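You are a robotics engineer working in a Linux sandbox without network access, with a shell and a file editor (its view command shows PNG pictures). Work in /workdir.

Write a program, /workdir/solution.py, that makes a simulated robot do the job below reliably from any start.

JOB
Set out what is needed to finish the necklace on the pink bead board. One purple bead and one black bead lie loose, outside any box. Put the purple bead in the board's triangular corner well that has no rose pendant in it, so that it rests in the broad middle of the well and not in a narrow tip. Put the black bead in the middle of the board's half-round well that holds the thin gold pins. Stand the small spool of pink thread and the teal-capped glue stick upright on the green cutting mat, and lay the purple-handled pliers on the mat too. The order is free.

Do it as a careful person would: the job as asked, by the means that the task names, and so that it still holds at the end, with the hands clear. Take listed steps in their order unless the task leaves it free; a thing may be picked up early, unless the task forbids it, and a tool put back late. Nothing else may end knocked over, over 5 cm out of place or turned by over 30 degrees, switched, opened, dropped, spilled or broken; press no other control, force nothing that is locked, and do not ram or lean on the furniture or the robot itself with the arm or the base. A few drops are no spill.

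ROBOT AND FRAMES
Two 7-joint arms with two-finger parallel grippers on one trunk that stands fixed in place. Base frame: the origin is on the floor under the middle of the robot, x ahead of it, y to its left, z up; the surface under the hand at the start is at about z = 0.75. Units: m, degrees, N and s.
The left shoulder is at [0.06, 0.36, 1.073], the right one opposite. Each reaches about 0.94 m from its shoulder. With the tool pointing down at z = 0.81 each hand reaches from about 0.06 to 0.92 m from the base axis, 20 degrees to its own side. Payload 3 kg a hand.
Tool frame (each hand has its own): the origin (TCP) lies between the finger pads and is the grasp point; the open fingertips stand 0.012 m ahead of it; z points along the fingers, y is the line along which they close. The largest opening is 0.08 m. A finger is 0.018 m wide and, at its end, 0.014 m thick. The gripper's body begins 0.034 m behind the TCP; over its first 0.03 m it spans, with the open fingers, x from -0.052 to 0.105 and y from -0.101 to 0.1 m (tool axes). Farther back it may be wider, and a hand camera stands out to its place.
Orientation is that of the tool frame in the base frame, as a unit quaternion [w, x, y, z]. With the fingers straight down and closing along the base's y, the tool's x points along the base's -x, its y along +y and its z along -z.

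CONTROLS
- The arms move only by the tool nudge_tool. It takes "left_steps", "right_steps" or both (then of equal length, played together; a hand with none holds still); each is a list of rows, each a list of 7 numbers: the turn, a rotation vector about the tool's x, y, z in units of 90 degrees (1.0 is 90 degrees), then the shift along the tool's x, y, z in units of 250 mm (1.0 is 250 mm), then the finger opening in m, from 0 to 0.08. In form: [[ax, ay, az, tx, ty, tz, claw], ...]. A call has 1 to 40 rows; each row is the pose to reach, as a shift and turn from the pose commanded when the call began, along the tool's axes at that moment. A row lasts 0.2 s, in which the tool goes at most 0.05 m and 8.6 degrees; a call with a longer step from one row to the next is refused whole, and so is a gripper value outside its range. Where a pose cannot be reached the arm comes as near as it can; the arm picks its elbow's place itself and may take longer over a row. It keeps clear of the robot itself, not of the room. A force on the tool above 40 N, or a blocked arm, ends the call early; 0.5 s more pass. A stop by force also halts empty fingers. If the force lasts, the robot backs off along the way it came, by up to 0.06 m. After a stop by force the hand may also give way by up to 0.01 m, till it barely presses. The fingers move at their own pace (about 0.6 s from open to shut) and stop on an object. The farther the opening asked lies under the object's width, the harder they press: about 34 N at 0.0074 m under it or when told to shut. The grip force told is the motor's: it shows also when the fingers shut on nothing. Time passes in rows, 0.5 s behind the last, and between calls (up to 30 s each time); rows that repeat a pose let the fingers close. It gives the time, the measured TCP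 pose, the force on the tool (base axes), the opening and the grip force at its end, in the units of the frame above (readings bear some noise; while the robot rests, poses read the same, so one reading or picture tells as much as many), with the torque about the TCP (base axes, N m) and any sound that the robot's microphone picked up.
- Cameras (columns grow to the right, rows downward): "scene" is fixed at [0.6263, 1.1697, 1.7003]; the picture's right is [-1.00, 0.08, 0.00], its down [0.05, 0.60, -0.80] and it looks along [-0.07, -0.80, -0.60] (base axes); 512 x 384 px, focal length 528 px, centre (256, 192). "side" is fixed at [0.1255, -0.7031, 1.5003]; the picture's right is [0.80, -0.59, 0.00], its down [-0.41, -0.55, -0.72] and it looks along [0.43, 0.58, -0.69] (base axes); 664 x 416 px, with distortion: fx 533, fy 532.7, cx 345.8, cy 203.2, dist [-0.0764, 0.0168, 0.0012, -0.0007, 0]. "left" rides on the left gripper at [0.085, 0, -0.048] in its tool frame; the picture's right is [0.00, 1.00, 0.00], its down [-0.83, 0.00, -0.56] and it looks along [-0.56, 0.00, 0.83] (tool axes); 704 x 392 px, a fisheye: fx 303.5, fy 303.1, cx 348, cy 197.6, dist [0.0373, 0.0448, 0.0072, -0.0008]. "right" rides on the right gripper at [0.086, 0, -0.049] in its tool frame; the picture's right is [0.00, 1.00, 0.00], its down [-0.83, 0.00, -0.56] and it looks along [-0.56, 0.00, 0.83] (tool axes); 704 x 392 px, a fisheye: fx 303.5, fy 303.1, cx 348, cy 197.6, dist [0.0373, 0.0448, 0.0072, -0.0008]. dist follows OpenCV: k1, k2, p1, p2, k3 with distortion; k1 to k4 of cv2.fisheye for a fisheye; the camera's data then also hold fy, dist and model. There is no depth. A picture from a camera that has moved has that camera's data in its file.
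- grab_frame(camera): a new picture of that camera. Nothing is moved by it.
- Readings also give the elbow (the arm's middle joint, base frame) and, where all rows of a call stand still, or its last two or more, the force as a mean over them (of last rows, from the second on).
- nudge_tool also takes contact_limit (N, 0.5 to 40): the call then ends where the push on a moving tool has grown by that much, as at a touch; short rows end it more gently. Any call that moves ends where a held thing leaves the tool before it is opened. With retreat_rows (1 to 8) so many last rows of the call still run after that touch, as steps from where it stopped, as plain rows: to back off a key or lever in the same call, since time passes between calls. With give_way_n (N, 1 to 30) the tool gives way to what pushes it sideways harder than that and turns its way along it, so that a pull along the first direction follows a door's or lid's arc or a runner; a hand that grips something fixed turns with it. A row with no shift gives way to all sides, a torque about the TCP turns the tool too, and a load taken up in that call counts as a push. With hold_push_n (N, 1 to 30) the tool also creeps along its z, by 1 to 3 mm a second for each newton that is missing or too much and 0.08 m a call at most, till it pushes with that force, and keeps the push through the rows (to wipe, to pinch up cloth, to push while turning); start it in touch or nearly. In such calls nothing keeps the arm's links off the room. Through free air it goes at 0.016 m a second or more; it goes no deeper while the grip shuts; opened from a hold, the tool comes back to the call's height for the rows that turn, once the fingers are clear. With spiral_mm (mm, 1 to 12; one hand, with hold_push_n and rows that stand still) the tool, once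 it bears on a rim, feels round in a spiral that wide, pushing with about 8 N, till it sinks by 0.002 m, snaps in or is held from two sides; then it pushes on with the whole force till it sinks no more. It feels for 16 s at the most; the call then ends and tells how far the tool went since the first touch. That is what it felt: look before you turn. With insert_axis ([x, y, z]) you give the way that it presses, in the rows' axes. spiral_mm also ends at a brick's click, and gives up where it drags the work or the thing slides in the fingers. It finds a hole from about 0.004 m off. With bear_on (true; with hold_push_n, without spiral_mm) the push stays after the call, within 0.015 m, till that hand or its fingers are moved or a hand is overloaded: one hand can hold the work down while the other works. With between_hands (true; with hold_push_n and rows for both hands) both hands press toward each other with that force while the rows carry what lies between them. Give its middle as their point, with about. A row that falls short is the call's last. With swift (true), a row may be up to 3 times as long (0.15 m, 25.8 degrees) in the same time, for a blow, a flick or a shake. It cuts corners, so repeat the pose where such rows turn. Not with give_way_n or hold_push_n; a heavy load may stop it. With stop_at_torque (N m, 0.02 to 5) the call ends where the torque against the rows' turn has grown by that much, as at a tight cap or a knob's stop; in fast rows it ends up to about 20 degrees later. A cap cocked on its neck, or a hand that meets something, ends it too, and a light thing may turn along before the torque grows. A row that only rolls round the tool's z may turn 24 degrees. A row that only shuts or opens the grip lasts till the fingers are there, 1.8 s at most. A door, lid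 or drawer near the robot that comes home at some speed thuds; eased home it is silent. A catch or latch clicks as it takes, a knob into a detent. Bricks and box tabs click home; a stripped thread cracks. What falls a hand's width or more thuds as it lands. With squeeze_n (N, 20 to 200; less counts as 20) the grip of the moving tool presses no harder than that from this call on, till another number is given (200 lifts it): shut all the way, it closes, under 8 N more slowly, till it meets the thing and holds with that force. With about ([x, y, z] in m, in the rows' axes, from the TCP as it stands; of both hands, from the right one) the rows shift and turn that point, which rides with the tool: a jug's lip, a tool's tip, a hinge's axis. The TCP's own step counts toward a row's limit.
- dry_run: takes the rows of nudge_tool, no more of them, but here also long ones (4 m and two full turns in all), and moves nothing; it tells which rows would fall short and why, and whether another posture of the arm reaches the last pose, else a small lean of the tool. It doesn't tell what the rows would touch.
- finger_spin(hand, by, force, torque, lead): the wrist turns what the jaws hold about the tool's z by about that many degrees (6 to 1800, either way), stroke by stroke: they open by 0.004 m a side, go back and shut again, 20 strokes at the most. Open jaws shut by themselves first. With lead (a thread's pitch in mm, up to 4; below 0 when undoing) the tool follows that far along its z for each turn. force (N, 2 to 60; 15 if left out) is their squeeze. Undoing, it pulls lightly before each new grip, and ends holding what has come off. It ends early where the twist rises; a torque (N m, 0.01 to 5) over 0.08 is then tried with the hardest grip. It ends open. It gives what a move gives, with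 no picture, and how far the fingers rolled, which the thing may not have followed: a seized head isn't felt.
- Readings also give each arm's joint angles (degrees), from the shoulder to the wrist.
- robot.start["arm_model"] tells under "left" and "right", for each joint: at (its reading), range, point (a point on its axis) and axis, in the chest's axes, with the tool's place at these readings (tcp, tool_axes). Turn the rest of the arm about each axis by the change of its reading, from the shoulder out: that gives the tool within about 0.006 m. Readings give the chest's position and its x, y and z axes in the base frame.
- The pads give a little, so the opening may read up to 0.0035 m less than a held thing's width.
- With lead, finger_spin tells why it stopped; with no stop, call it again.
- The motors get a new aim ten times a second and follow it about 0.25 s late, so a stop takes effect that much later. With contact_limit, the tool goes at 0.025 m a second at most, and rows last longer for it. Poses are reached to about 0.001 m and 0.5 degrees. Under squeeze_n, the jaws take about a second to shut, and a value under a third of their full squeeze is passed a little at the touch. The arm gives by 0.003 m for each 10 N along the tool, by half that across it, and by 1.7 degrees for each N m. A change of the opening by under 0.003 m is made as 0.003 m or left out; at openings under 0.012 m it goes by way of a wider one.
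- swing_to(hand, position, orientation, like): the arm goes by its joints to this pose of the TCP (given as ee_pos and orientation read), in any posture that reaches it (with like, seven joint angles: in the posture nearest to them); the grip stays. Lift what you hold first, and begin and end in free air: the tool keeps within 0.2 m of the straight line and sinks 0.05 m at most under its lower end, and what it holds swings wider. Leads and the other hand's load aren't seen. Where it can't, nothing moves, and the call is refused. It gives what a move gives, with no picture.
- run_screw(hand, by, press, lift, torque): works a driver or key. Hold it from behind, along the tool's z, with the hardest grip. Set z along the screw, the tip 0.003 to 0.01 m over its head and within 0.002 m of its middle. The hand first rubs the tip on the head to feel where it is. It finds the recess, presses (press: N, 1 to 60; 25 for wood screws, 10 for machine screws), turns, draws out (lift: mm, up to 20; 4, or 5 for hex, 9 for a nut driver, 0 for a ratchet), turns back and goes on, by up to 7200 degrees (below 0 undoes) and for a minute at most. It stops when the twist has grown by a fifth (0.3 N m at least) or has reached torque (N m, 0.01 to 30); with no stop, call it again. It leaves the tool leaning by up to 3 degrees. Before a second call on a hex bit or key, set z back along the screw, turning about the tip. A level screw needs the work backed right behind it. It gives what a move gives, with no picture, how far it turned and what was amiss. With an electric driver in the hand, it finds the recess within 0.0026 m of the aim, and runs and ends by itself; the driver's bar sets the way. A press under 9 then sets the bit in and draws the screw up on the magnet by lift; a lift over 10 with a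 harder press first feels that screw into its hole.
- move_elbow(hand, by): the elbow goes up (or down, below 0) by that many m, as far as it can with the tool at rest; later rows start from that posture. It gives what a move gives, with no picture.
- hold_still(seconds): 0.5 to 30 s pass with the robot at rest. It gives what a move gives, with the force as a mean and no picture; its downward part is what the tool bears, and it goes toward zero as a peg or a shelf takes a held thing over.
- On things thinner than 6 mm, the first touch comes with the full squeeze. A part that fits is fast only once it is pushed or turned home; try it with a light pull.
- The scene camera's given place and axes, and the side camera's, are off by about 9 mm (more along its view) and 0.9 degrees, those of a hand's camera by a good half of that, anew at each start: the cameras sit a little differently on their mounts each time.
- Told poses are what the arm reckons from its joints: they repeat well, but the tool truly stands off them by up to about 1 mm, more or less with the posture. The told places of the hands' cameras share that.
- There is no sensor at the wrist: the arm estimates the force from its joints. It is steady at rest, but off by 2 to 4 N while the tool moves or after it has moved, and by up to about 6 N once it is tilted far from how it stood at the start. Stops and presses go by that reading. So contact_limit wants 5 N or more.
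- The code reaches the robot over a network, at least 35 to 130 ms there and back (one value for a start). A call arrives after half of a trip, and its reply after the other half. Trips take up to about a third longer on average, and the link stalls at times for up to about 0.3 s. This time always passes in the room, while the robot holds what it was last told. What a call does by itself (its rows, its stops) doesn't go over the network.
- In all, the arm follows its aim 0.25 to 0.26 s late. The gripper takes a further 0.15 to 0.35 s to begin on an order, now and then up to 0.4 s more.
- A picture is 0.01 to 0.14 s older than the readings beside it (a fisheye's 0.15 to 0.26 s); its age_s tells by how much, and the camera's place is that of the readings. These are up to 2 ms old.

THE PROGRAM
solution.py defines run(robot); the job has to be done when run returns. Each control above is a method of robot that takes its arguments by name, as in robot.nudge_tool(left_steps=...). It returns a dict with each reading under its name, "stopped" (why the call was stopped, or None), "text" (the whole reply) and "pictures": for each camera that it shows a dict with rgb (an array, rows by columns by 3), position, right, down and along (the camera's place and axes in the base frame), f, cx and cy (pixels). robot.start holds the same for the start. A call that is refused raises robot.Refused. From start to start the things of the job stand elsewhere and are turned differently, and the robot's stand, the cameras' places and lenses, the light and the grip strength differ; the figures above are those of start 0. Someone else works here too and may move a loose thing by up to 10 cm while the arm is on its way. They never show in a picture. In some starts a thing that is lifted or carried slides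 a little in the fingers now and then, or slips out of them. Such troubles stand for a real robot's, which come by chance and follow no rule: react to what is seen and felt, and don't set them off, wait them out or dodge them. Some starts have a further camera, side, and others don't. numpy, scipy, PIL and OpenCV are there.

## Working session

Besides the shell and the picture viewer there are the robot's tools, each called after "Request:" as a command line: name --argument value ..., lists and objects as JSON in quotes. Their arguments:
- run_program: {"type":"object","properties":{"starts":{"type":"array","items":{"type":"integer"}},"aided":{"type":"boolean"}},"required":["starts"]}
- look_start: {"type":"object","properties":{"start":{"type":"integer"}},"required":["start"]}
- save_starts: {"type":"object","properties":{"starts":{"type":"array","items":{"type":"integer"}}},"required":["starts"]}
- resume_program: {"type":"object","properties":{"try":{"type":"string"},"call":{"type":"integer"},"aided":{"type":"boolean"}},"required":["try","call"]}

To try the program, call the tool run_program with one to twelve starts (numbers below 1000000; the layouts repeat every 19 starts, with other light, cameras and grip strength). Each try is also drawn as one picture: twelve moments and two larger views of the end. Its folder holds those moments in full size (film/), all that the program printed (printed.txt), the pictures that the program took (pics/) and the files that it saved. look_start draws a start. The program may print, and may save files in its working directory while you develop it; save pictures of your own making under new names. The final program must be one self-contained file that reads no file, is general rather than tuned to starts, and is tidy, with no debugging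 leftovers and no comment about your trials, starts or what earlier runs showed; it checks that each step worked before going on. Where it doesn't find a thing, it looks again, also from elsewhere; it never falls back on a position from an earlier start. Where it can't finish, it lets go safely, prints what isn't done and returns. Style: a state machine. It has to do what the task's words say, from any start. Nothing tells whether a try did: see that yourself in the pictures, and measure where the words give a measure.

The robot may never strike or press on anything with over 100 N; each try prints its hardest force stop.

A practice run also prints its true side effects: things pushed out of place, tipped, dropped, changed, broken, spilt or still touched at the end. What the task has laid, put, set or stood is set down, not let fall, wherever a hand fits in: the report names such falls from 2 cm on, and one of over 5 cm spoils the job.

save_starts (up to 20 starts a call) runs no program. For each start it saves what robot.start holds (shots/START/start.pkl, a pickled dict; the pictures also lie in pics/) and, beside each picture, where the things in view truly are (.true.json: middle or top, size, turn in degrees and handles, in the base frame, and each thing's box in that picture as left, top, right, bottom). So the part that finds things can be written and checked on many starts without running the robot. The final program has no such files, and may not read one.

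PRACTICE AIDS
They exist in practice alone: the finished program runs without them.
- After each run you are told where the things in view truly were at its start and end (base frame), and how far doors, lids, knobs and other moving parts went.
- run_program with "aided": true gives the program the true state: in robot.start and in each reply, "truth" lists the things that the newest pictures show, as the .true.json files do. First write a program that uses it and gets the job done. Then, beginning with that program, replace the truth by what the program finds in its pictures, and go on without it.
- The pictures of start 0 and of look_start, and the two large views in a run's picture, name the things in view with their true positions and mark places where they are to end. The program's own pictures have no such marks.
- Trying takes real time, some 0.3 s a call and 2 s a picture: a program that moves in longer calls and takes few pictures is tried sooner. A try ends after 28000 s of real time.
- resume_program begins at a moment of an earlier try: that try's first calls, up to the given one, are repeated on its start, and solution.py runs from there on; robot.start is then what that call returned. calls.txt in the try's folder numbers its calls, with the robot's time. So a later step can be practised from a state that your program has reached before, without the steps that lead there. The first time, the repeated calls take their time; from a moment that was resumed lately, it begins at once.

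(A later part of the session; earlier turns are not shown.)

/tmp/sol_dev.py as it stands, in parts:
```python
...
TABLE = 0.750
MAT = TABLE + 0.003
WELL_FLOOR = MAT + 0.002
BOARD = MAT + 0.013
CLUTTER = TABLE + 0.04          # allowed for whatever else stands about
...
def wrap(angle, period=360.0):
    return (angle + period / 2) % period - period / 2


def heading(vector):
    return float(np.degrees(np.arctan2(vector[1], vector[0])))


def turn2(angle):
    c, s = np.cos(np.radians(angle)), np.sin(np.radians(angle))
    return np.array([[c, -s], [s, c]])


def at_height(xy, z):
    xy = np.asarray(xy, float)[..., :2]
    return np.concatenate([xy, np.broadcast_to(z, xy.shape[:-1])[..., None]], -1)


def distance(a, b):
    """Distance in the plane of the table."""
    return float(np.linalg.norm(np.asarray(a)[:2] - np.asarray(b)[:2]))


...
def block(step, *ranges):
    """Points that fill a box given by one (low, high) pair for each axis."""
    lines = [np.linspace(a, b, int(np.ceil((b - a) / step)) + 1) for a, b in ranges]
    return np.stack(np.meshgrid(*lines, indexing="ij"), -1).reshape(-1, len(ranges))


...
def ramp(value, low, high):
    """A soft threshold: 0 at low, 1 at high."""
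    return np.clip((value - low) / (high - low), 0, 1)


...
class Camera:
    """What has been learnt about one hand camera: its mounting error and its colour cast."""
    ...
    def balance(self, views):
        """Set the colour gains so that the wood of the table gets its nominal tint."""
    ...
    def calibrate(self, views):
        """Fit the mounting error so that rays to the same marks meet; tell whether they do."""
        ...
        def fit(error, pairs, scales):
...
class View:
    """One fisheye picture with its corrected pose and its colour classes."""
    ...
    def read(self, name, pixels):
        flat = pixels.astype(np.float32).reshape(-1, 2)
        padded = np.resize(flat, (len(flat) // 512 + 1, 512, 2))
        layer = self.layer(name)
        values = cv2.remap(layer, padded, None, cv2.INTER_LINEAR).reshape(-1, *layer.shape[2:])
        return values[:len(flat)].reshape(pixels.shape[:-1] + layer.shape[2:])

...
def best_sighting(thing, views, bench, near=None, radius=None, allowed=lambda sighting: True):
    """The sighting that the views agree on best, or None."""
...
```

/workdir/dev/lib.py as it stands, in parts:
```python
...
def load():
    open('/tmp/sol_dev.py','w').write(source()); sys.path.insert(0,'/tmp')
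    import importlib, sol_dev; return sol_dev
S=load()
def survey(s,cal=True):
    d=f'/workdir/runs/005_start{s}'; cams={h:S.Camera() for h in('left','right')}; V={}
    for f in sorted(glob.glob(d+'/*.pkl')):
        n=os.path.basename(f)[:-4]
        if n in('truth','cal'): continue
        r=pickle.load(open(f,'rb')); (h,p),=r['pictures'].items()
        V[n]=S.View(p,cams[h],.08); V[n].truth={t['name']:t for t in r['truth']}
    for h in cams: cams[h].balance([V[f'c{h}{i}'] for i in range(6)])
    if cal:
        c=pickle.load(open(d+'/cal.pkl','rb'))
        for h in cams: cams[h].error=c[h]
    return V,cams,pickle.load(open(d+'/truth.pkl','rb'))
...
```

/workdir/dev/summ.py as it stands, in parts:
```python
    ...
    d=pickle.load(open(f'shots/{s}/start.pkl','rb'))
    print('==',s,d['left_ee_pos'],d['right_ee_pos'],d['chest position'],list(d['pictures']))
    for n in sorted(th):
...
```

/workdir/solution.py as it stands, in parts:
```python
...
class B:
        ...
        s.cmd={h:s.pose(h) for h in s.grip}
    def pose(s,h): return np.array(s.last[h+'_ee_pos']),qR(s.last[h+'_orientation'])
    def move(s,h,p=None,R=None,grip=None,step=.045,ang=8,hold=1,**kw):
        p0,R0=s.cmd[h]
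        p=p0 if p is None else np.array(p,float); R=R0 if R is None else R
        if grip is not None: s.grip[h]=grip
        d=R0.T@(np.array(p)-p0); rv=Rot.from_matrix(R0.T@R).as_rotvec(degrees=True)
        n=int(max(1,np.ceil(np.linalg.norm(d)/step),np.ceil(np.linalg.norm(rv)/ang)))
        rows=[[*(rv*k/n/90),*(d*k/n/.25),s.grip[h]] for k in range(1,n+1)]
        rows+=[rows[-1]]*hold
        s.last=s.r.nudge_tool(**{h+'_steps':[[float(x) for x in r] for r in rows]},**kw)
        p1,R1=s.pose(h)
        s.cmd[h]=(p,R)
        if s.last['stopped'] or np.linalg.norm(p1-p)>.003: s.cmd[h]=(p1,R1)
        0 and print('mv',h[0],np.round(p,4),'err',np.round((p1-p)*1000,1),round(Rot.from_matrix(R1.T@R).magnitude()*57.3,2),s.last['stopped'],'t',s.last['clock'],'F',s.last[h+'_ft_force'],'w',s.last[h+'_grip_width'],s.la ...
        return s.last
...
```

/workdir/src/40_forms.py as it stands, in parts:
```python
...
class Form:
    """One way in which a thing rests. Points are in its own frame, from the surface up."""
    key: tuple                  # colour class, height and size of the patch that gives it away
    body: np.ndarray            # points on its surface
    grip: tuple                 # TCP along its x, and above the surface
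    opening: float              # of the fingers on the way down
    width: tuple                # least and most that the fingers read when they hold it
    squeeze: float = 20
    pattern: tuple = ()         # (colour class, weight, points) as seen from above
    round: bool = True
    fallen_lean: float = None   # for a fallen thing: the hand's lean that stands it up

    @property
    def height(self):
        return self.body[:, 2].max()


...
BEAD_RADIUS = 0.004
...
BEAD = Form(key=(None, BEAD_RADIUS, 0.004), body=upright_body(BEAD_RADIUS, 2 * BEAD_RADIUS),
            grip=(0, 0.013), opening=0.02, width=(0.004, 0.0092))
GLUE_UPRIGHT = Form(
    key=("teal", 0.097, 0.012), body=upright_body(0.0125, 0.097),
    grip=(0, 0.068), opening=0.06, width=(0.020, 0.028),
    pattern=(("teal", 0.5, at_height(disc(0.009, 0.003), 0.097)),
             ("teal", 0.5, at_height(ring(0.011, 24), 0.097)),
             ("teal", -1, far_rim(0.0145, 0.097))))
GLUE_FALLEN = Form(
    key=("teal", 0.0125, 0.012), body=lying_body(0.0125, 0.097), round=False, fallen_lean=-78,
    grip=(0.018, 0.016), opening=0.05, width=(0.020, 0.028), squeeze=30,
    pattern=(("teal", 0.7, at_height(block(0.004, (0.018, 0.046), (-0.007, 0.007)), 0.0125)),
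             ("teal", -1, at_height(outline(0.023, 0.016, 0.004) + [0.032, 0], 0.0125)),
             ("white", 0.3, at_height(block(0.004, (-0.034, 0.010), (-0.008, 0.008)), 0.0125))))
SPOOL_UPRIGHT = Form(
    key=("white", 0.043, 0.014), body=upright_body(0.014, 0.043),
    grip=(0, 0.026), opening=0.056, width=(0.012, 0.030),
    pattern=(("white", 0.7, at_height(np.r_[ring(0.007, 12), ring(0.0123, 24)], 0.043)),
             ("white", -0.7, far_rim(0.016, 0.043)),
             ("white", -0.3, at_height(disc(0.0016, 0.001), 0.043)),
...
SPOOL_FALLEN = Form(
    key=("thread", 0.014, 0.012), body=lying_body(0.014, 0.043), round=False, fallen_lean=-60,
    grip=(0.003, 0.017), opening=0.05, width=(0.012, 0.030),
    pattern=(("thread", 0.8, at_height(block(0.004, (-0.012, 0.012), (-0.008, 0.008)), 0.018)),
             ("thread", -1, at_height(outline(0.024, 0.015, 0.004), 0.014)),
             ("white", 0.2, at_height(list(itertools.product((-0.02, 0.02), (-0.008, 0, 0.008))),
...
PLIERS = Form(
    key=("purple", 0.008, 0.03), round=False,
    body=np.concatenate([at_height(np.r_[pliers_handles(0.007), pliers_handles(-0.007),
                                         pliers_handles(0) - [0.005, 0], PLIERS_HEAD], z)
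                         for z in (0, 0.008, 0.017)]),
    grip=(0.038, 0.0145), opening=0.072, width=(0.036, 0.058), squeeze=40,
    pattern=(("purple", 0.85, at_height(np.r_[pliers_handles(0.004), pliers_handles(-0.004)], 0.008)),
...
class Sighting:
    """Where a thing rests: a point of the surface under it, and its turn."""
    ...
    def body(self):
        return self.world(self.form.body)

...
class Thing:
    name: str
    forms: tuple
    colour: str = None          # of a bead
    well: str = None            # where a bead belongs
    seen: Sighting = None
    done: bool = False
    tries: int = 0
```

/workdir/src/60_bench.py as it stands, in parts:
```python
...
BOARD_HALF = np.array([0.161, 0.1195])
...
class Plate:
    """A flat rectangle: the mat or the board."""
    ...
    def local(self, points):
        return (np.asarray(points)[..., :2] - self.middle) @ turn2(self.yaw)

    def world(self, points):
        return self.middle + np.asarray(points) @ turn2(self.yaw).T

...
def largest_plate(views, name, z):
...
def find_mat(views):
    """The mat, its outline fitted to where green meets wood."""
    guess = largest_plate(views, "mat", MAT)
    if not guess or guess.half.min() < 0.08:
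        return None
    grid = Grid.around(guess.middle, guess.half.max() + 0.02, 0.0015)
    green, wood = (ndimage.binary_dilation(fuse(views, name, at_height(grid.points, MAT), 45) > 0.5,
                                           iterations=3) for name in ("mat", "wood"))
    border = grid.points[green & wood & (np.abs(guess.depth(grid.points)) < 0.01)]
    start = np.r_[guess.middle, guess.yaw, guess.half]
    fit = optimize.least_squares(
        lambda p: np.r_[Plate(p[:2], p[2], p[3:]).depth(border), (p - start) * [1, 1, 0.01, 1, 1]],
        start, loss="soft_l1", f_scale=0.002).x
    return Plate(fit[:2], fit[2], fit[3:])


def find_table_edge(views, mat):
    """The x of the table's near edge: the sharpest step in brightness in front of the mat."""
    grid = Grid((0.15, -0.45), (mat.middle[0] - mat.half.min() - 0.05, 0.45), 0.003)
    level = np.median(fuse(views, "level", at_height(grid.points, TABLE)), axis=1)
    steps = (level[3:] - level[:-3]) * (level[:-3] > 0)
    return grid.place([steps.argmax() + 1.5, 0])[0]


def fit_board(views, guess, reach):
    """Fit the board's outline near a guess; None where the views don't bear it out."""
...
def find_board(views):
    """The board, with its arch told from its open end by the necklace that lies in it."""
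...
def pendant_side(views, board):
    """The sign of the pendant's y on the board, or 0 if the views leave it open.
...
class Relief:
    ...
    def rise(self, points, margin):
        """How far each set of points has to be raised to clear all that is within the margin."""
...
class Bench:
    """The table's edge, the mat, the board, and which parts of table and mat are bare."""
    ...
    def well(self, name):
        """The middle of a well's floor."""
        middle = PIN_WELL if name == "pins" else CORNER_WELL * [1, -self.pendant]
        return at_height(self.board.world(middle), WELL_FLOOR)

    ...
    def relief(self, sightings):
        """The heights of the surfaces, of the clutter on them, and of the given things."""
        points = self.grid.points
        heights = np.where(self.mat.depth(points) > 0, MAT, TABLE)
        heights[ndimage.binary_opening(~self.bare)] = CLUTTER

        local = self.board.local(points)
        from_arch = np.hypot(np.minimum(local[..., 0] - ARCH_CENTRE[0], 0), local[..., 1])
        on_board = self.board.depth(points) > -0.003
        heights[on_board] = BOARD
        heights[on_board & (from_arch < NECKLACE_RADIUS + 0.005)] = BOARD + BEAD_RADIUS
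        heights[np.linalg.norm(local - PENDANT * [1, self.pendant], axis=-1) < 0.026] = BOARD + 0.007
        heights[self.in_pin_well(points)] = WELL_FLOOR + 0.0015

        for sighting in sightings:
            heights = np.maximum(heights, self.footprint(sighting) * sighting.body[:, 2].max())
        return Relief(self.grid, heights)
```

View /workdir/view/t.png

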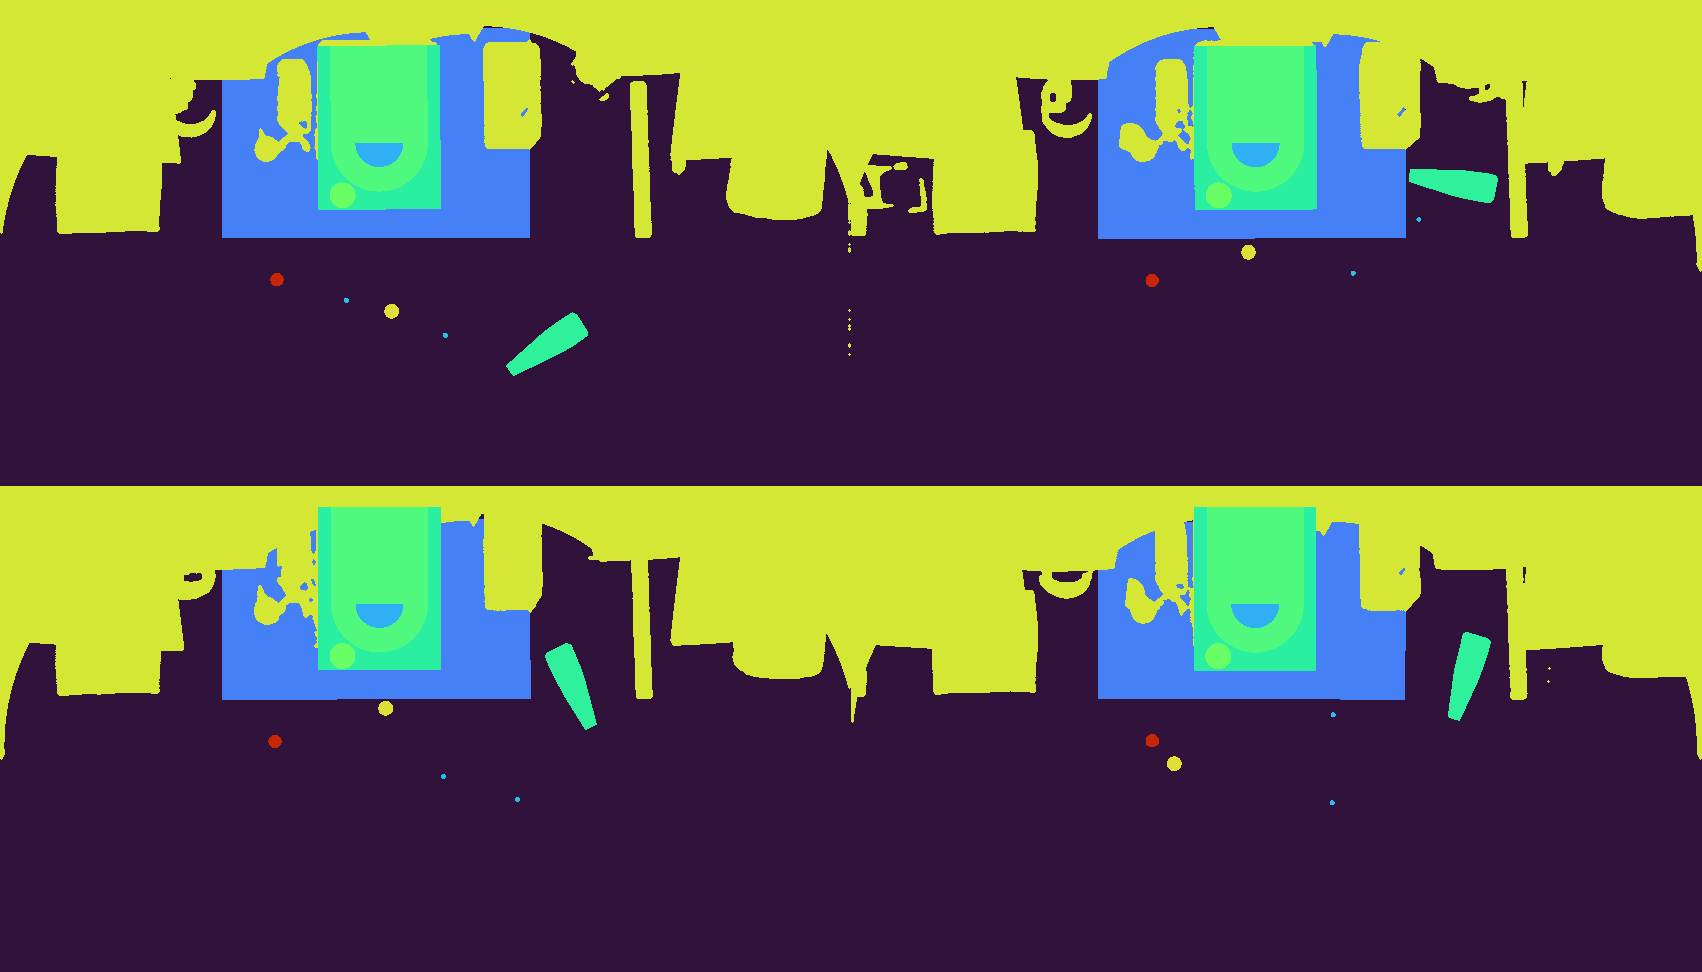

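```bash
cd /workdir && python - <<'E'
p='src/60_bench.py'; s=open(p).read()
s=s.replace("return Plate(fit[:2], fit[2], fit[3:])","return Plate(fit[:2], fit[2], fit[3:] + 0.001)")
s=s.replace("heights[ndimage.binary_opening(~self.bare)] = CLUTTER\n","""clutter = ndimage.binary_opening(~self.bare)
        heights[clutter] = np.where(self.board.depth(points[clutter]) > -0.012, BOARD, CLUTTER)
""").replace("on_board = self.board.depth(points) > -0.003","on_board = self.board.depth(points) > 0")
open(p,'w').write(s)
p='src/40_forms.py'; s=open(p).read()
s=s.replace("    opening: float              # of the fingers on the way down\n","    openings: tuple             # of the fingers on the way down, the better one first\n")
s=s.replace("opening=0.02,","openings=(0.022, 0.015),").replace("opening=0.06,","openings=(0.06, 0.04),").replace("opening=0.05,","openings=(0.05, 0.038),").replace("opening=0.056,","openings=(0.056, 0.04),").replace("opening=0.072,","openings=(0.072, 0.064),")
s=s.replace('''    tries: int = 0
''','''    tries: int = 0
    dropped: bool = False
    missed: list = field(default_factory=list)      # poses at which a grasp has failed
''')
open(p,'w').write(s)
E
cat > src/70_arm.py <<'E'


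# ---------------------------------------------------------------- the arms

# A pose is [x, y, z, yaw, lean] of the TCP. At yaw 0 the camera is on the robot's side of the
# hand, and a positive lean points the fingers away from the camera.
OPEN = 0.08
FINGERTIP = 0.012
TRANSIT = TABLE + 0.17          # an empty hand passes over everything at this height
TOUCH = 6.0
CAMERA_PLACE, CAMERA_ALONG = np.array([0.085, 0, -0.048]), np.array([-0.56, 0, 0.83])
HAND = np.concatenate([block(0.012, (-0.024, 0.024), (-0.101, 0.101), (-0.034, -0.034)),
                       block(0.012, (0.036, 0.105), (-0.05, 0.05), (-0.035, -0.035)),
                       block(0.012, (-0.052, -0.036), (-0.05, 0.05), (-0.042, -0.042))])

# Poses of the left hand, mirrored for the right one: its rest, and two ways to look over the table.
REST = (0.35, 0.55, 1.0, 0, 0)
SWEEPS = (((0.40, 0.45, 1.0, 0, -15), (0.40, 0.12, 1.0, 0, -15), (0.62, 0.08, 1.0, 0, -15),
           (0.68, 0.05, 0.95, -55, -10), (0.66, 0.16, 0.95, 55, -10), (0.62, 0.40, 1.0, 0, -15)),
          ((0.36, 0.62, 0.95, 25, -15), (0.36, 0.32, 0.95, -25, -20), (0.36, 0.04, 0.95, -25, -20),
           (0.52, 0.02, 0.95, -40, -15), (0.70, 0.08, 0.97, -20, 0), (0.54, 0.24, 0.95, 30, -15),
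           (0.68, 0.40, 0.97, 0, 0), (0.56, 0.58, 0.95, 20, -10)))


def finger_points(inner, opening):
    """The undersides of both fingers, and what they sweep between two openings."""
    tip = block(0.0045, (-0.009, 0.009), (inner / 2, opening / 2 + 0.014), (FINGERTIP, FINGERTIP))
    root = block(0.006, (-0.0105, 0.0105), (opening / 2, opening / 2 + 0.026), (-0.005, -0.005))
    return np.concatenate([tip, root, tip * [1, -1, 1], root * [1, -1, 1]])


def tool_axes(poses):
    angles = poses[..., 3:].reshape(-1, 2) * [1, -1]
    axes = Rotation.from_euler("ZY", angles, degrees=True).as_matrix() * [-1, 1, -1]
    return axes.reshape(*poses.shape[:-1], 3, 3)


def carried(poses, points):
    """Where points of the tool frame are at each pose."""
    return poses[..., None, :3] + points @ np.swapaxes(tool_axes(poses), -1, -2)


def at_level(pose, z):
    return np.r_[pose[:2], z, pose[3:]]


def path_through(stations, step, turn):
    """Poses along straight lines from the first station through the others."""
    legs = []
    for start, end in zip(stations, stations[1:]):
        change = end - start
        count = max(np.linalg.norm(change[:3]) / step, np.linalg.norm(change[3:]) / turn, 1)
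        legs.append(np.linspace(start, end, int(np.ceil(count)) + 1)[1:])
    return np.concatenate(legs)


class Arm:
    """One arm with its gripper and its camera."""

    def __init__(self, robot, name):
        self.robot, self.name, self.reading = robot, name, robot.start
        self.mirror = np.array([1, 1, 1, 1, 1] if name == "left" else [1, -1, 1, -1, 1])
        self.shoulder = np.add(robot.start["chest position"],
                               robot.start["arm_model"][name]["point"][0])
        self.camera = Camera()
        self.opening = OPEN
        self.pose, self.axes = np.zeros(5), np.eye(3)
        self.follow_reading()

    @property
    def position(self):
        return np.array(self.reading[self.name + "_ee_pos"])

    @property
    def width(self):
        return self.reading[self.name + "_grip_width"]

    def follow_reading(self, stopped=False):
        """Take the measured pose as the commanded one where the two have parted."""
        axes = Rotation.from_quat(np.roll(self.reading[self.name + "_orientation"], -1)).as_matrix()
        if stopped or np.linalg.norm(self.position - self.pose[:3]) > 0.0015:
            self.pose[:3] = self.position
        if Rotation.from_matrix(self.axes.T @ axes).magnitude() > np.radians(1):
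            self.axes = axes
            self.pose[3] += wrap(heading(axes[:, 1]) - 90 - self.pose[3])
            self.pose[4] = np.degrees(np.arctan2(-axes[2, 0], -axes[2, 2]))

    def rows(self, path):
        turns = Rotation.from_matrix(self.axes.T @ tool_axes(path)).as_rotvec(degrees=True) / 90
        shifts = (path[:, :3] - self.pose[:3]) @ self.axes / 0.25
        return {self.name + "_steps": np.c_[turns, shifts, np.full(len(path), self.opening)].tolist()}

    def move(self, *stations, speed=0.22, settle=2, **options):
        """Go through the poses in straight lines; tell whether nothing stopped the arm."""
        path = path_through([self.pose, *stations], speed * 0.2, 7.0)
        parts = np.array_split(path, -(-len(path) // 24))
        parts[-1] = np.concatenate([parts[-1], np.tile(path[-1], (settle, 1))])
        for part in parts:
            self.reading = self.robot.nudge_tool(**self.rows(part), **options)
            stopped = self.reading["stopped"] is not None
            row = np.linalg.norm(part[:, :3] - self.position, axis=1).argmin() if stopped else -1
            self.pose, self.axes = part[row].copy(), tool_axes(part[row])
            if stopped or part is parts[-1]:
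                self.follow_reading(stopped)
            if stopped:
                return False
        return True

    def route(self, pose):
        """Stations that lead an empty hand over everything to a pose."""
        return [at_level(station, max(station[2], TRANSIT)) for station in (self.pose, pose)] + [pose]

    def travel(self, pose):
        """Take the empty hand to a pose, open; tell whether it got there."""
        if np.allclose(self.pose, pose, atol=0.002):
            return True
        above, *onward = self.route(pose)
        if self.pose[2] < TRANSIT - 0.005:
            self.move(above, speed=0.12, settle=0)
        self.opening = OPEN
        return self.move(*onward) and self.is_at(pose)

    def is_at(self, pose):
        return np.linalg.norm(self.position - pose[:3]) < 0.003

    def rest(self):
        self.travel(REST * self.mirror)

    def grip(self, opening, **options):
        self.opening = opening
        self.move(self.pose, settle=4, **options)

    def lower(self, z, slack=0.0):
        """Go down to z, or up to `slack` below it, ever slower; tell whether something was touched."""
        for level, speed in ((z + 0.007, 0.2), (z - slack, 0.008)):
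            if self.pose[2] > level and not self.move(at_level(self.pose, level), speed=speed,
                                                      settle=0, contact_limit=TOUCH):
                return True
        return False

    def look(self):
        picture = self.robot.grab_frame(camera=self.name)["pictures"][self.name]
        return View(picture, self.camera, self.width)

    def strain(self, poses):
        """A cost for poses near the ends of the arm's reach or its wrist's turn; infinite beyond."""
        along = tool_axes(poses)[..., 2]
        offset = poses[..., :3] - 0.207 * along - self.shoulder
        axial = (offset * along).sum(-1)
        radial = np.linalg.norm(offset - axial[..., None] * along, axis=-1)
        stretch = np.hypot(radial - 0.088, axial)
        bearing = np.degrees(np.arctan2(*np.moveaxis(poses[..., 1::-1] - self.shoulder[1::-1], -1, 0)))
        turn = self.mirror[3] * (poses[..., 3] - bearing)
        cost = 3 * ramp(stretch, 0.67, 0.71) + 3 * ramp(stretch, 0.27, 0.19) + np.abs(turn) / 150
        return np.where((stretch < 0.709) & (turn > -190) & (turn < 100), cost, np.inf)

    def can_follow(self, stations):
        reply = self.robot.dry_run(**self.rows(path_through([self.pose, *stations], 0.2, 45)))
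        return not any("fall short" in key for key in reply)

    def viewpoint(self, point, swing, height=0.24):
        """A pose from which the camera sees a point from above, swung round it by an angle."""
        yaw = heading(point - self.shoulder) + swing
        poses = np.array([[0, 0, 0, yaw, lean] for lean in (-15, -8, 0, 8, 16)], float)
        along = tool_axes(poses) @ CAMERA_ALONG
        poses[:, :3] = point + along * height / along[:, 2:] - tool_axes(poses) @ CAMERA_PLACE
        poses[:, 2] = np.maximum(poses[:, 2], TRANSIT)
        return poses[np.argmin(np.minimum(self.strain(poses), 100) + 0.2 * np.arange(len(poses)))]
E
cat > src/80_plan.py <<'E'


# ---------------------------------------------------------------- planning

YAWS = np.arange(-240, 241, 15)
BEAD_LEANS = (0, -7, 7, -14, 14, -21, -28)
BEAD_SHIFTS = (0, -0.0025, 0.0025, -0.005, 0.005)
TIP_GAP = 0.0008                # under the fingertips at a grasp
WELL_GAP = 0.0015               # under the fingertips when a bead is let go
CARRY_GAP = 0.014


@dataclass
class Plan:
    arm: Arm
    pick: np.ndarray
    put: np.ndarray
    level: float                # of the TCP while it carries
    opening: float
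    goal: Sighting
    cost: float

    @property
    def stations(self):
        return [at_level(self.pick, self.level), at_level(self.put, self.level), self.put]


def cheapest(costs, count):
    return [index for index in np.argsort(costs)[:count] if np.isfinite(costs[index])]


def crowding(relief, poses, fingers):
    """A cost for poses at which the hand comes near other things; infinite if too near."""
    fingers, hand = carried(poses, fingers), carried(poses, HAND)
    cost = np.zeros(len(poses))
    for margin, weight in ((0.002, np.inf), (0.004, 3), (0.008, 2), (0.014, 1), (0.024, 0.5)):
        gap = -relief.rise(hand, margin + 0.004)
        cost[(relief.rise(fingers, margin) > 0) | (gap < 0.003 + margin / 2)] += weight
    return cost


def picks(thing, arm, relief):
    """The best ways for an arm to take a thing, as (cost, pose, opening)."""
    seen, form = thing.seen, thing.seen.form
    yaws, leans, shifts = YAWS, (0,), (0,)
    if form is BEAD:
        leans, shifts = BEAD_LEANS, BEAD_SHIFTS
    elif form.fallen_lean:
        yaws, leans = seen.yaw + 180 + np.arange(-360, 361, 360 if form is GLUE_FALLEN else 180), (12,)
    elif not form.round:
        yaws = seen.yaw + np.arange(-360, 361, 180)
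    options = np.array(list(itertools.product(yaws, leans, shifts)), float)
    poses = np.array([np.r_[seen.grip + np.r_[turn2(yaw) @ [shift, 0], 0], yaw, lean]
                      for yaw, lean, shift in options])
    lowest = carried(poses, finger_points(0, 0))[..., 2].min(1)
    poses[:, 2] += np.maximum(seen.place[2] + TIP_GAP - lowest, 0)

    cost = arm.strain(poses)
    if form is BEAD:
        centre = np.einsum("ni,nij->nj", seen.world([0, 0, BEAD_RADIUS]) - poses[:, :3], tool_axes(poses))
        depth = FINGERTIP - centre[:, 2]
        cost += np.where(depth > 0.0015, 1500 * (0.003 - depth) + 400 * np.abs(centre[:, 0]), np.inf)
        cost += np.abs(poses[:, 4]) / 10
    for missed in thing.missed:
        cost += 2.0 * (np.abs(wrap(poses[:, 3] - missed[3], 180)) < 20)
    poses, cost = poses[np.isfinite(cost)], cost[np.isfinite(cost)]
    found = []
    for rank, opening in enumerate(form.openings if len(poses) else ()):
        total = cost + 1.5 * rank + crowding(relief, poses, finger_points(form.width[1], opening))
        found += [(total[index], poses[index], opening) for index in cheapest(total, 2)]
    return sorted(found, key=lambda option: option[0])[:3]


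def spots(form, surface, relief, bench, keep_clear, arms):
    """Free places for a thing on the mat or the table that the arms reach, as (cost, sighting)."""
    grid = bench.grid
    free = (np.abs(relief.widened[0] - surface) < 1e-4) & (grid.points[..., 0] > bench.edge + 0.05)
    room = ndimage.distance_transform_edt(free) * grid.cell
    costs = np.where(room > 0.004, 8 * ramp(room, 0.022, 0.004), np.inf)
    costs += 12 * np.abs(grid.points[..., 0] - (bench.edge + 0.18))
    for point in keep_clear:
        costs += 6 * ramp(np.linalg.norm(grid.points - point[:2], axis=-1), 0.09 + 1.3 * form.height, 0)

    places = at_height(grid.points[::5, ::5][room[::5, ::5] > 0.01], surface)
    above = np.c_[places + [0, 0, form.grip[1]], np.zeros((len(places), 2))]
    places = places[np.all([np.isfinite(arm.strain(above)) for arm in arms], axis=0)]
    foot = form.body[form.body[:, 2] == 0, :2]
    found = []
    for yaw in (0,) if form.round else range(-180, 180, 15):
        cost = costs[grid.index(places[:, None, :2] + foot @ turn2(yaw).T)].max(1)
        found += [(cost[index], Sighting(form, places[index], yaw))
                  for index in cheapest(cost, 80 if form.round else 8)]
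    return found


def puts(thing, arm, pick, opening, goals, relief):
    """The best ways to set a thing down that was taken at a pose, as (cost, pose, goal)."""
    seen, form = thing.seen, thing.seen.form
    held = (seen.body - pick[:3]) @ tool_axes(pick)
    middle = (seen.world([[0, 0, form.height / 2]]) - pick[:3]) @ tool_axes(pick)
    leans = BEAD_LEANS + (21, 28) if form is BEAD else (form.fallen_lean or pick[4],)
    options = [(cost, goal, yaw, lean) for cost, goal in goals for lean in leans
               for yaw in (YAWS if goal.form.round
                           else pick[3] + goal.yaw - seen.yaw + np.array([-360, 0, 360]))]
    if not options:
        return []
    places = np.array([goal.place for _, goal, _, _ in options])
    poses = np.array([[0, 0, 0, yaw, lean] for _, _, yaw, lean in options], float)
    poses[:, :3] = places - np.c_[carried(poses, middle)[:, 0, :2], carried(poses, held)[..., 2].min(1)]

    cost = np.array([option[0] for option in options]) + arm.strain(poses)
    cost += np.abs(poses[:, 3] - pick[3]) / 150 + 3 * np.linalg.norm(poses[:, :2] - pick[:2], axis=1)
    kept = np.array(cheapest(cost, 600), int)
    if not len(kept):
        return []
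    poses, cost = poses[kept], cost[kept]
    fingers = finger_points(form.width[0], form.openings[1] if form is BEAD else opening)
    if form is BEAD:
        fall = np.maximum(relief.rise(carried(poses, fingers), 0.002) + WELL_GAP, 0)
        poses[:, 2] += fall
        cost += np.where(fall < 0.018, 400 * fall, np.inf) + np.abs(poses[:, 4]) / 20
    cost += crowding(relief, poses, fingers)
    return [(cost[index], poses[index], options[kept[index]][1]) for index in cheapest(cost, 3)]


def carry_level(seen, pick, put, relief):
    """The lowest height of the TCP at which the hand and its load pass over everything."""
    held = (seen.body - pick[:3]) @ tool_axes(pick)
    path = path_through([at_level(pick, 0), at_level(pick, 0), at_level(put, 0)], 0.01, 4)
    points = np.concatenate([held, HAND, finger_points(0, seen.form.width[1])])
    return max(relief.rise(carried(path, points), 0.012).max() + CARRY_GAP, put[2] + 0.005)


def plans(thing, others, arms, bench, relay):
    """Ways to bring a thing to its place, or else to a spot that all arms reach; the best first."""
    relief = bench.relief(others)
    keep_clear = [bench.well("pins"), bench.well("corner")] + [other.grip for other in others]
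    form, found = thing.forms[0], []
    for arm in arms:
        options = picks(thing, arm, relief)
        if not options:
            continue
        if relay:
            goals = spots(form, TABLE, relief, bench, keep_clear, arms)
        elif thing.well:
            goals = [(0.0, Sighting(form, bench.well(thing.well)))]
        else:
            goals = spots(form, MAT, relief, bench, keep_clear, [arm])
        for pick_cost, pick, opening in options:
            for put_cost, put, goal in puts(thing, arm, pick, opening, goals, relief):
                level = carry_level(thing.seen, pick, put, relief)
                cost = pick_cost + put_cost + 100 * (level - pick[2])
                found.append(Plan(arm, pick, put, level, opening, goal, cost))
    return sorted(found, key=lambda plan: plan.cost)
E
cat > src/90_job.py <<'E'


# ---------------------------------------------------------------- the job

MAX_TRIES = 9
TRIES_IN_A_ROW = 3
WELL_TOLERANCE = {"corner": (0.010, 0.010), "pins": (0.013, 0.026)}


class State(Enum):
    SURVEY = auto()
    CHART = auto()
    CHOOSE = auto()
    FIND = auto()
    PLAN = auto()
    APPROACH = auto()
    GRASP = auto()
    CARRY = auto()
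    SET_DOWN = auto()
    PUT_BACK = auto()
    CHECK = auto()
    REVIEW = auto()
    FINISH = auto()
    END = auto()


class Job:
    """The state machine. Each state is a method that returns the next state."""

    def __init__(self, robot):
        self.arms = [Arm(robot, "right"), Arm(robot, "left")]
        self.things = [
            Thing("glue stick", (GLUE_UPRIGHT, GLUE_FALLEN)),
            Thing("pliers", (PLIERS,)),
            Thing("spool of thread", (SPOOL_UPRIGHT, SPOOL_FALLEN)),
            Thing("purple bead", (BEAD,), "purple", "corner"),
            Thing("black bead", (BEAD,), "black", "pins"),
        ]
        self.sweeps_left = list(SWEEPS)
        self.views = {arm: [] for arm in self.arms}
        self.sighted = []                   # the arms whose cameras are calibrated
        self.bench = self.thing = self.course = None
        self.holding = self.reviewed = False

    def run(self):
        state = State.SURVEY
        while state is not State.END:
            try:
                state = getattr(self, state.name.lower())()
            except Exception as error:
                print(f"Stopped in {state.name}: {error!r}")
                for thing in self.things:
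                    thing.tries = MAX_TRIES
                self.reviewed = True
                state = (State.END if state is State.FINISH else
                         State.PUT_BACK if self.holding and state is not State.PUT_BACK else State.FINISH)
        for thing in self.things:
            if not thing.done:
                print(f"Not done: the {thing.name} is not in its place.")

    # -- looking

    def use(self, arm):
        """Get the other arm out of this one's way."""
        for other in self.arms:
            if other is not arm:
                other.rest()
        return arm

    def views_from(self, arm, poses):
        views = []
        for pose in poses:
            self.use(arm).travel(pose)
            views.append(arm.look())
        return views

    def sweep(self, arm, poses):
        return self.views_from(arm, np.array(poses) * arm.mirror)

    def look_at(self, point):
        """Two views of a point from different sides, by the arm that gets there more easily."""
        def effort(arm):
            strain = min(arm.strain(arm.viewpoint(point, 0)), 100)
            return strain + distance(arm.pose, point)

        arm = min(self.sighted, key=effort)
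        poses = [arm.viewpoint(point, swing) for swing in (-30, 30)]
        return self.views_from(arm, sorted(poses, key=lambda pose: abs(pose[3] - arm.pose[3])))

    def others(self, thing):
        return [other.seen for other in self.things if other is not thing and other.seen]

    def spot(self, thing, views, near=None, radius=None):
        """Where the views show a thing; parts of the other things and of the board don't count."""
        taken = [other.body[other.body[:, 2] == 0, :2] for other in self.others(thing)]

        def allowed(sighting):
            if any(cdist([sighting.place[:2]], foot).min() < 0.006 for foot in taken):
                return False
            if self.bench.board.depth(sighting.place) < 0:
                return True
            return thing.dropped or distance(sighting.place, self.bench.well(thing.well)) < 0.03

        return best_sighting(thing, views, self.bench, near, radius, allowed)

    def inspect(self, thing, place):
        """Look for a thing round a place, and then straight at it; tell whether it was found."""
        for _ in range(3):
            views = self.look_at(at_height(place, TABLE + thing.forms[0].height / 2))
            if distance(place, self.bench.board.middle) < BOARD_HALF.max():
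                self.bench.board = fit_board(views, self.bench.board, 0.01) or self.bench.board
            seen = self.spot(thing, views, place, 0.2)
            if not seen:
                return False
            if distance(seen.place, place) < 0.04:
                thing.seen = seen
                self.bench.chart(views, [seen])
                return True
            place = seen.place
        return False

    def locate(self, thing):
        """Look for a thing where it was last, and then all over the table."""
        if thing.seen and self.inspect(thing, thing.seen.place):
            return True
        for poses in reversed(SWEEPS):
            views = [view for arm in self.sighted for view in self.sweep(arm, poses)]
            self.bench.chart(views, [])
            seen = self.spot(thing, views)
            if seen and self.inspect(thing, seen.place):
                return True
        thing.seen = None
        return False

    def in_place(self, thing):
        seen, board = thing.seen, self.bench.board
        if thing.well:
            offset = board.local(seen.place) - board.local(self.bench.well(thing.well))
            return bool((np.abs(offset) < WELL_TOLERANCE[thing.well]).all())
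        return (seen.form is thing.forms[0] and self.bench.mat.depth(seen.body).min() > 0.002
                and board.depth(seen.body).max() < 0)

    # -- states

    def survey(self):
        """Look over the table with each hand, and calibrate its camera on what it sees."""
        if not self.sweeps_left:
            print("The mat and the board could not be made out.")
            return State.FINISH
        poses = self.sweeps_left.pop(0)
        self.sighted = []
        for arm, views in self.views.items():
            views += self.sweep(arm, poses)
            arm.camera.balance(views)
            if arm.camera.calibrate(views):
                self.sighted.append(arm)
        enough = len(self.arms) if self.sweeps_left else 1
        return State.CHART if len(self.sighted) >= enough else State.SURVEY

    def chart(self):
        """Make out the mat, the board with its wells, the things and the free room."""
        views = [view for arm in self.sighted for view in self.views[arm]]
        mat, board = find_mat(views), largest_plate(views, "board", WELL_FLOOR)
        if not (mat and board):
            return State.SURVEY
        close = self.look_at(at_height(board.middle - [0.06, 0], BOARD))
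        views += close
        board = find_board(views)
        pendant = board and (pendant_side(close, board) or pendant_side(views, board))
        if not pendant:
            return State.SURVEY
        self.bench = Bench(find_table_edge(views, mat), mat, board, pendant)
        for thing in self.things:
            thing.seen = self.spot(thing, views)
        self.bench.chart(views, self.others(None))
        self.views.clear()
        return State.CHOOSE

    def choose(self):
        """Take the next thing in order; one that keeps failing waits for the others."""
        pending = [thing for thing in self.things if not thing.done and thing.tries < MAX_TRIES]
        if not pending:
            return State.FINISH if self.reviewed else State.REVIEW
        self.thing = min(pending, key=lambda thing: thing.tries // TRIES_IN_A_ROW)
        self.thing.tries += 1
        return State.FIND

    def postpone(self):
        self.thing.tries += -self.thing.tries % TRIES_IN_A_ROW
        return State.CHOOSE

    def find(self):
        if not self.locate(self.thing):
            return self.postpone()
        self.thing.done = self.in_place(self.thing)
        return State.CHOOSE if self.thing.done else State.PLAN

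    def plan(self):
        """Choose the arm, the grasp and the place; relay the thing if no arm can do it all."""
        for relay in (False, True):
            for plan in plans(self.thing, self.others(self.thing), self.sighted, self.bench, relay)[:12]:
                if plan.arm.can_follow(plan.arm.route(plan.pick) + plan.stations):
                    self.course = plan
                    return State.APPROACH
        return self.postpone()

    def approach(self):
        """Hover over the thing and make sure that it is still there."""
        seen, arm = self.thing.seen, self.course.arm
        hover = at_level(self.course.pick, seen.body[:, 2].max() + FINGERTIP + 0.04)
        if not self.use(arm).travel(hover):
            return State.CHOOSE
        again = self.spot(self.thing, [arm.look()], seen.place, 0.02)
        if not again or again.form is not seen.form:
            return State.CHOOSE
        slack = 0.004 if seen.form.round else 0.007
        if distance(again.grip, seen.grip) > slack or abs(wrap(again.yaw - seen.yaw, 180)) > 6:
            return State.CHOOSE
        return State.GRASP

    def grasp(self):
        """Go down round the thing, feeling for the table if it is a bead, and close the fingers."""
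        form, arm, pick = self.thing.seen.form, self.course.arm, self.course.pick
        arm.grip(self.course.opening)
        touched = arm.lower(pick[2], 0.004 if form is BEAD else 0)
        if arm.position[2] < pick[2] + 0.002:
            if touched:
                arm.move(at_level(arm.pose, arm.pose[2] + TIP_GAP))
            self.reviewed = False
            arm.grip(0, squeeze_n=form.squeeze)
            self.holding = form.width[0] < arm.width < form.width[1]
            if self.holding:
                return State.CARRY
            arm.grip(self.course.opening)
        self.thing.missed.append(pick)
        return State.CHOOSE

    def still_held(self):
        """Feel whether the thing is in the fingers; if not, note where to look for it."""
        arm = self.course.arm
        if arm.reading["stopped"]:
            arm.grip(0)
        self.holding = arm.width > 0.002
        if not self.holding:
            self.thing.seen.place = at_height(arm.position, TABLE)
            self.thing.dropped = True
        return self.holding

    def carry(self):
        """Lift the thing just clear of everything and take it over its place."""
        arm = self.course.arm
        for station, speed in zip(self.course.stations, (0.05, 0.12)):
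            arrived = arm.move(station, speed=speed) and arm.is_at(station)
            if not self.still_held():
                return State.CHOOSE
            if not arrived:
                return State.PUT_BACK
        return State.SET_DOWN

    def release(self, z):
        """Lower the thing until it is borne, or a bead until it is at its height, and let go."""
        arm, bead = self.course.arm, self.thing.seen.form is BEAD
        for _ in range(3):
            before = arm.position[2]
            touched = arm.lower(z, 0 if bead else 0.008)
            if not self.still_held():
                return False
            if not touched or arm.position[2] < z + 0.002 or before - arm.position[2] < 0.002:
                break
        if touched and bead:
            arm.move(at_level(arm.pose, arm.pose[2] + TIP_GAP))
        arm.grip(BEAD.openings[1] if bead else self.course.opening)
        self.holding = False
        return True

    def set_down(self):
        if not self.release(self.course.put[2]):
            return State.CHOOSE
        self.thing.seen = self.course.goal
        return State.CHECK

    def put_back(self):
        """Return the thing to where it was taken from."""
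        arm, pick = self.course.arm, self.course.pick
        arm.move(at_level(arm.pose, self.course.level), at_level(pick, self.course.level), speed=0.08)
        if self.still_held():
            self.release(pick[2])
        return State.CHOOSE

    def check(self):
        self.thing.done = self.locate(self.thing) and self.in_place(self.thing)
        return State.CHOOSE

    def review(self):
        """Look at everything once more; what is no longer in its place is done again."""
        for thing in reversed(self.things):
            if thing.done:
                thing.done = self.locate(thing) and self.in_place(thing)
        self.reviewed = True
        return State.CHOOSE

    def finish(self):
        for arm in self.arms:
            arm.rest()
        return State.END


def run(robot):
    Job(robot).run()
E
cat > dev/debug_tail.py <<'E'


# ======== practice-only instrumentation
import pickle as _pk, time as _time, traceback as _tb
_N = {"glue stick": "glue stick", "pliers": "pliers", "spool of thread": "thread spool", "purple bead": "8 mm purple pearl bead", "black bead": "8 mm black pearl bead"}
_log = open("log.txt", "w", buffering=1)
def _p(*a): print(*a, file=_log)
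_r = lambda a, n=4: np.round(np.asarray(a, float), n).tolist()
class _Spy:
    def __init__(s, robot):
        s.robot, s.start, s.Refused, s.truth, s.n, s.job, s.pics = robot, robot.start, robot.Refused, {}, 0, None, 0
    def __getattr__(s, name):
        def call(**kw):
            r = getattr(s.robot, name)(**kw); s.n += 1
            for t in r.get("truth") or []:
                old = s.truth.get(t["name"]); s.truth[t["name"]] = t
                if t["name"] in _N.values() and old and (np.abs(np.subtract(old["centre"], t["centre"])).max() > .0015 or abs(old["tilt"] - t["tilt"]) > 3 and "bead" not in t["name"]):
                    _p("      truth", t["name"], t["centre"], "yaw", t["yaw"], "tilt", t["tilt"])
            if name == "nudge_tool":
                h = "left" if "left_steps" in kw else "right"
                _p(f"   #{s.n} t={r['clock']} {h[0]} n={len(kw[h + '_steps'])}", r[h + "_ee_pos"], "w", r[h + "_grip_width"], "F", r[h + "_ft_force"], "guard" if "contact_limit" in kw else "", r["stopped"] or "", {k: v for k, v in r.items() if "sound" in k or "short" in k} or "")
            elif name == "grab_frame":
                s.pics += 1; _p(f"   #{s.n} picture {s.pics}", kw["camera"])
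                pic = dict(r["pictures"][kw["camera"]]); pic["rgb"] = cv2.imencode(".png", np.asarray(pic["rgb"]))[1]
                _pk.dump((kw["camera"], pic, r.get("truth"), [a.width for a in s.job.arms if a.name == kw["camera"]][0]), open(f"v{s.pics:03d}.pkl", "wb"))
            elif any("short" in k for k in r): _p("   dry", r["text"][:300])
            return r
        return call
def _wrap_state(name):
    f = getattr(Job, name)
    def g(self):
        t0 = _time.process_time(); _p(name.upper(), self.thing.name if self.thing else "")
        try: out = f(self)
        except Exception: _p(_tb.format_exc()); raise
        if name == "plan" and out is State.APPROACH:
            c = self.course; _p("  plan", c.arm.name, "pick", _r(c.pick), "put", _r(c.put), "level", _r(c.level), "open", c.opening, "goal", _r(c.goal.place), c.goal.yaw, "cost", _r(c.cost, 1))
        if name == "chart" and self.bench:
            b = self.bench; _p("  bench", _r(b.edge), _r(b.mat.middle), _r(b.mat.half), _r(b.board.middle), _r(b.board.yaw, 1), b.pendant, [_r(a.camera.error) for a in self.arms])
            _pk.dump(dict(cams={a.name: (a.camera.error, a.camera.gain) for a in self.arms}, edge=b.edge, mat=(b.mat.middle, b.mat.yaw, b.mat.half), board=(b.board.middle, b.board.yaw, b.board.half), pendant=b.pendant, bare=np.packbits(b.bare)), open("bench.pkl", "wb"))
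        if name == "finish": print("tries", [t.tries for t in self.things], "calls", _spy.n, "pictures", _spy.pics, "clock", max(a.reading["clock"] for a in self.arms))
        _p("  ->", out.name, "cpu %.1f" % (_time.process_time() - t0)); return out
    setattr(Job, name, g)
for _s in State:
    if _s is not State.END: _wrap_state(_s.name.lower())
_spot = Job.spot
def _spot2(self, thing, views, near=None, radius=None):
    s = _spot(self, thing, views, near, radius); t = _spy.truth.get(_N[thing.name]); e = ""
    if s and t:
        c = np.array(t["centre"][:2]) + (turn2(t["yaw"]) @ [-.035, .007] if thing.name == "pliers" else 0); e = f"err {_r((s.place[:2] - c) * 1000, 1)}"
    _p("  spot", thing.name, len(views), "views:", s and (thing.forms.index(s.form), _r(s.place), _r(s.yaw, 1), _r(s.score, 2)), e); return s
Job.spot = _spot2
def run(robot):
    global _spy
    _spy = _Spy(robot); _spy.job = Job(_spy); _spy.job.run()
E
cat > dev/build.py <<'E'
import glob,sys
s=''.join(open(f).read() for f in sorted(glob.glob('/workdir/src/*.py')))
if 'final' not in sys.argv: s+=open('/workdir/dev/debug_tail.py').read()
compile(s,'solution.py','exec'); open('/workdir/solution.py','w').write(s); print(len(s.splitlines()),'lines')
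E
cat > dev/t_plan.py <<'E'
from lib import *
import time
class R: pass
for s in map(int,sys.argv[1:]):
    V,cams,T=survey(s); sv=[v for n,v in V.items() if n[:2] in('cl','cr')]+[V['pw'],V['cw']]
    r=R(); r.start=pickle.load(open(f'/workdir/shots/{s}/start.pkl','rb')); j=S.Job(r); j.sighted=j.arms
    mat=S.find_mat(sv); board=S.find_board(sv); j.bench=S.Bench(S.find_table_edge(sv,mat),mat,board,S.pendant_side(sv,board))
    for t in j.things: t.seen=j.spot(t,sv)
    j.bench.chart(sv,j.others(None)); print('start',s,np.round(mat.middle,2))
    for t in j.things:
        t0=time.time()
        for relay in (False,True):
            P=S.plans(t,j.others(t),j.arms,j.bench,relay)
            if P: break
        if not P: print('  ',t.name,'NO PLAN'); continue
        c=P[0]; print('  ',t.name[:6],'RELAY' if relay else '',c.arm.name,np.round(c.pick,3).tolist(),np.round(c.put,3).tolist(),'lift %.3f'%(c.level-c.pick[2]),c.opening,'cost %.1f'%c.cost,'%.1fs'%(time.time()-t0)); t.seen=c.goal
E
cd dev && python build.py && python t_plan.py 1 2 3 4 9
```

```text
1456 linesTraceback (most recent call last):
  File "/workdir/dev/t_plan.py", line 8, in <module>
    for t in j.things: t.seen=j.spot(t,sv)
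                              ~~~~~~^^^^^^
  File "/tmp/sol_dev.py", line 1197, in spot
    return best_sighting(thing, views, self.bench, near, radius, allowed)
  File "/tmp/sol_dev.py", line 557, in best_sighting
    lists = [[s for s in sightings(thing, view, bench, near, radius) if allowed(s)] for view in views]
                                                                        ~~~~~~~^^^
  File "/tmp/sol_dev.py", line 1191, in allowed
    if any(cdist([sighting.place[:2]], foot).min() < 0.006 for foot in taken):
       ~~~^^^^^^^^^^^^^^^^^^^^^^^^^^^^^^^^^^^^^^^^^^^^^^^^^^^^^^^^^^^^^^^^^^^
  File "/tmp/sol_dev.py", line 1191, in <genexpr>
    if any(cdist([sighting.place[:2]], foot).min() < 0.006 for foot in taken):
           ~~~~~~~~~~~~~~~~~~~~~~~~~~~~~~~~~~~~~^^
    return umr_minimum(a, axis, None, out, keepdims, initial, where)
ValueError: zero-size array to reduction operation minimum which has no identity
```

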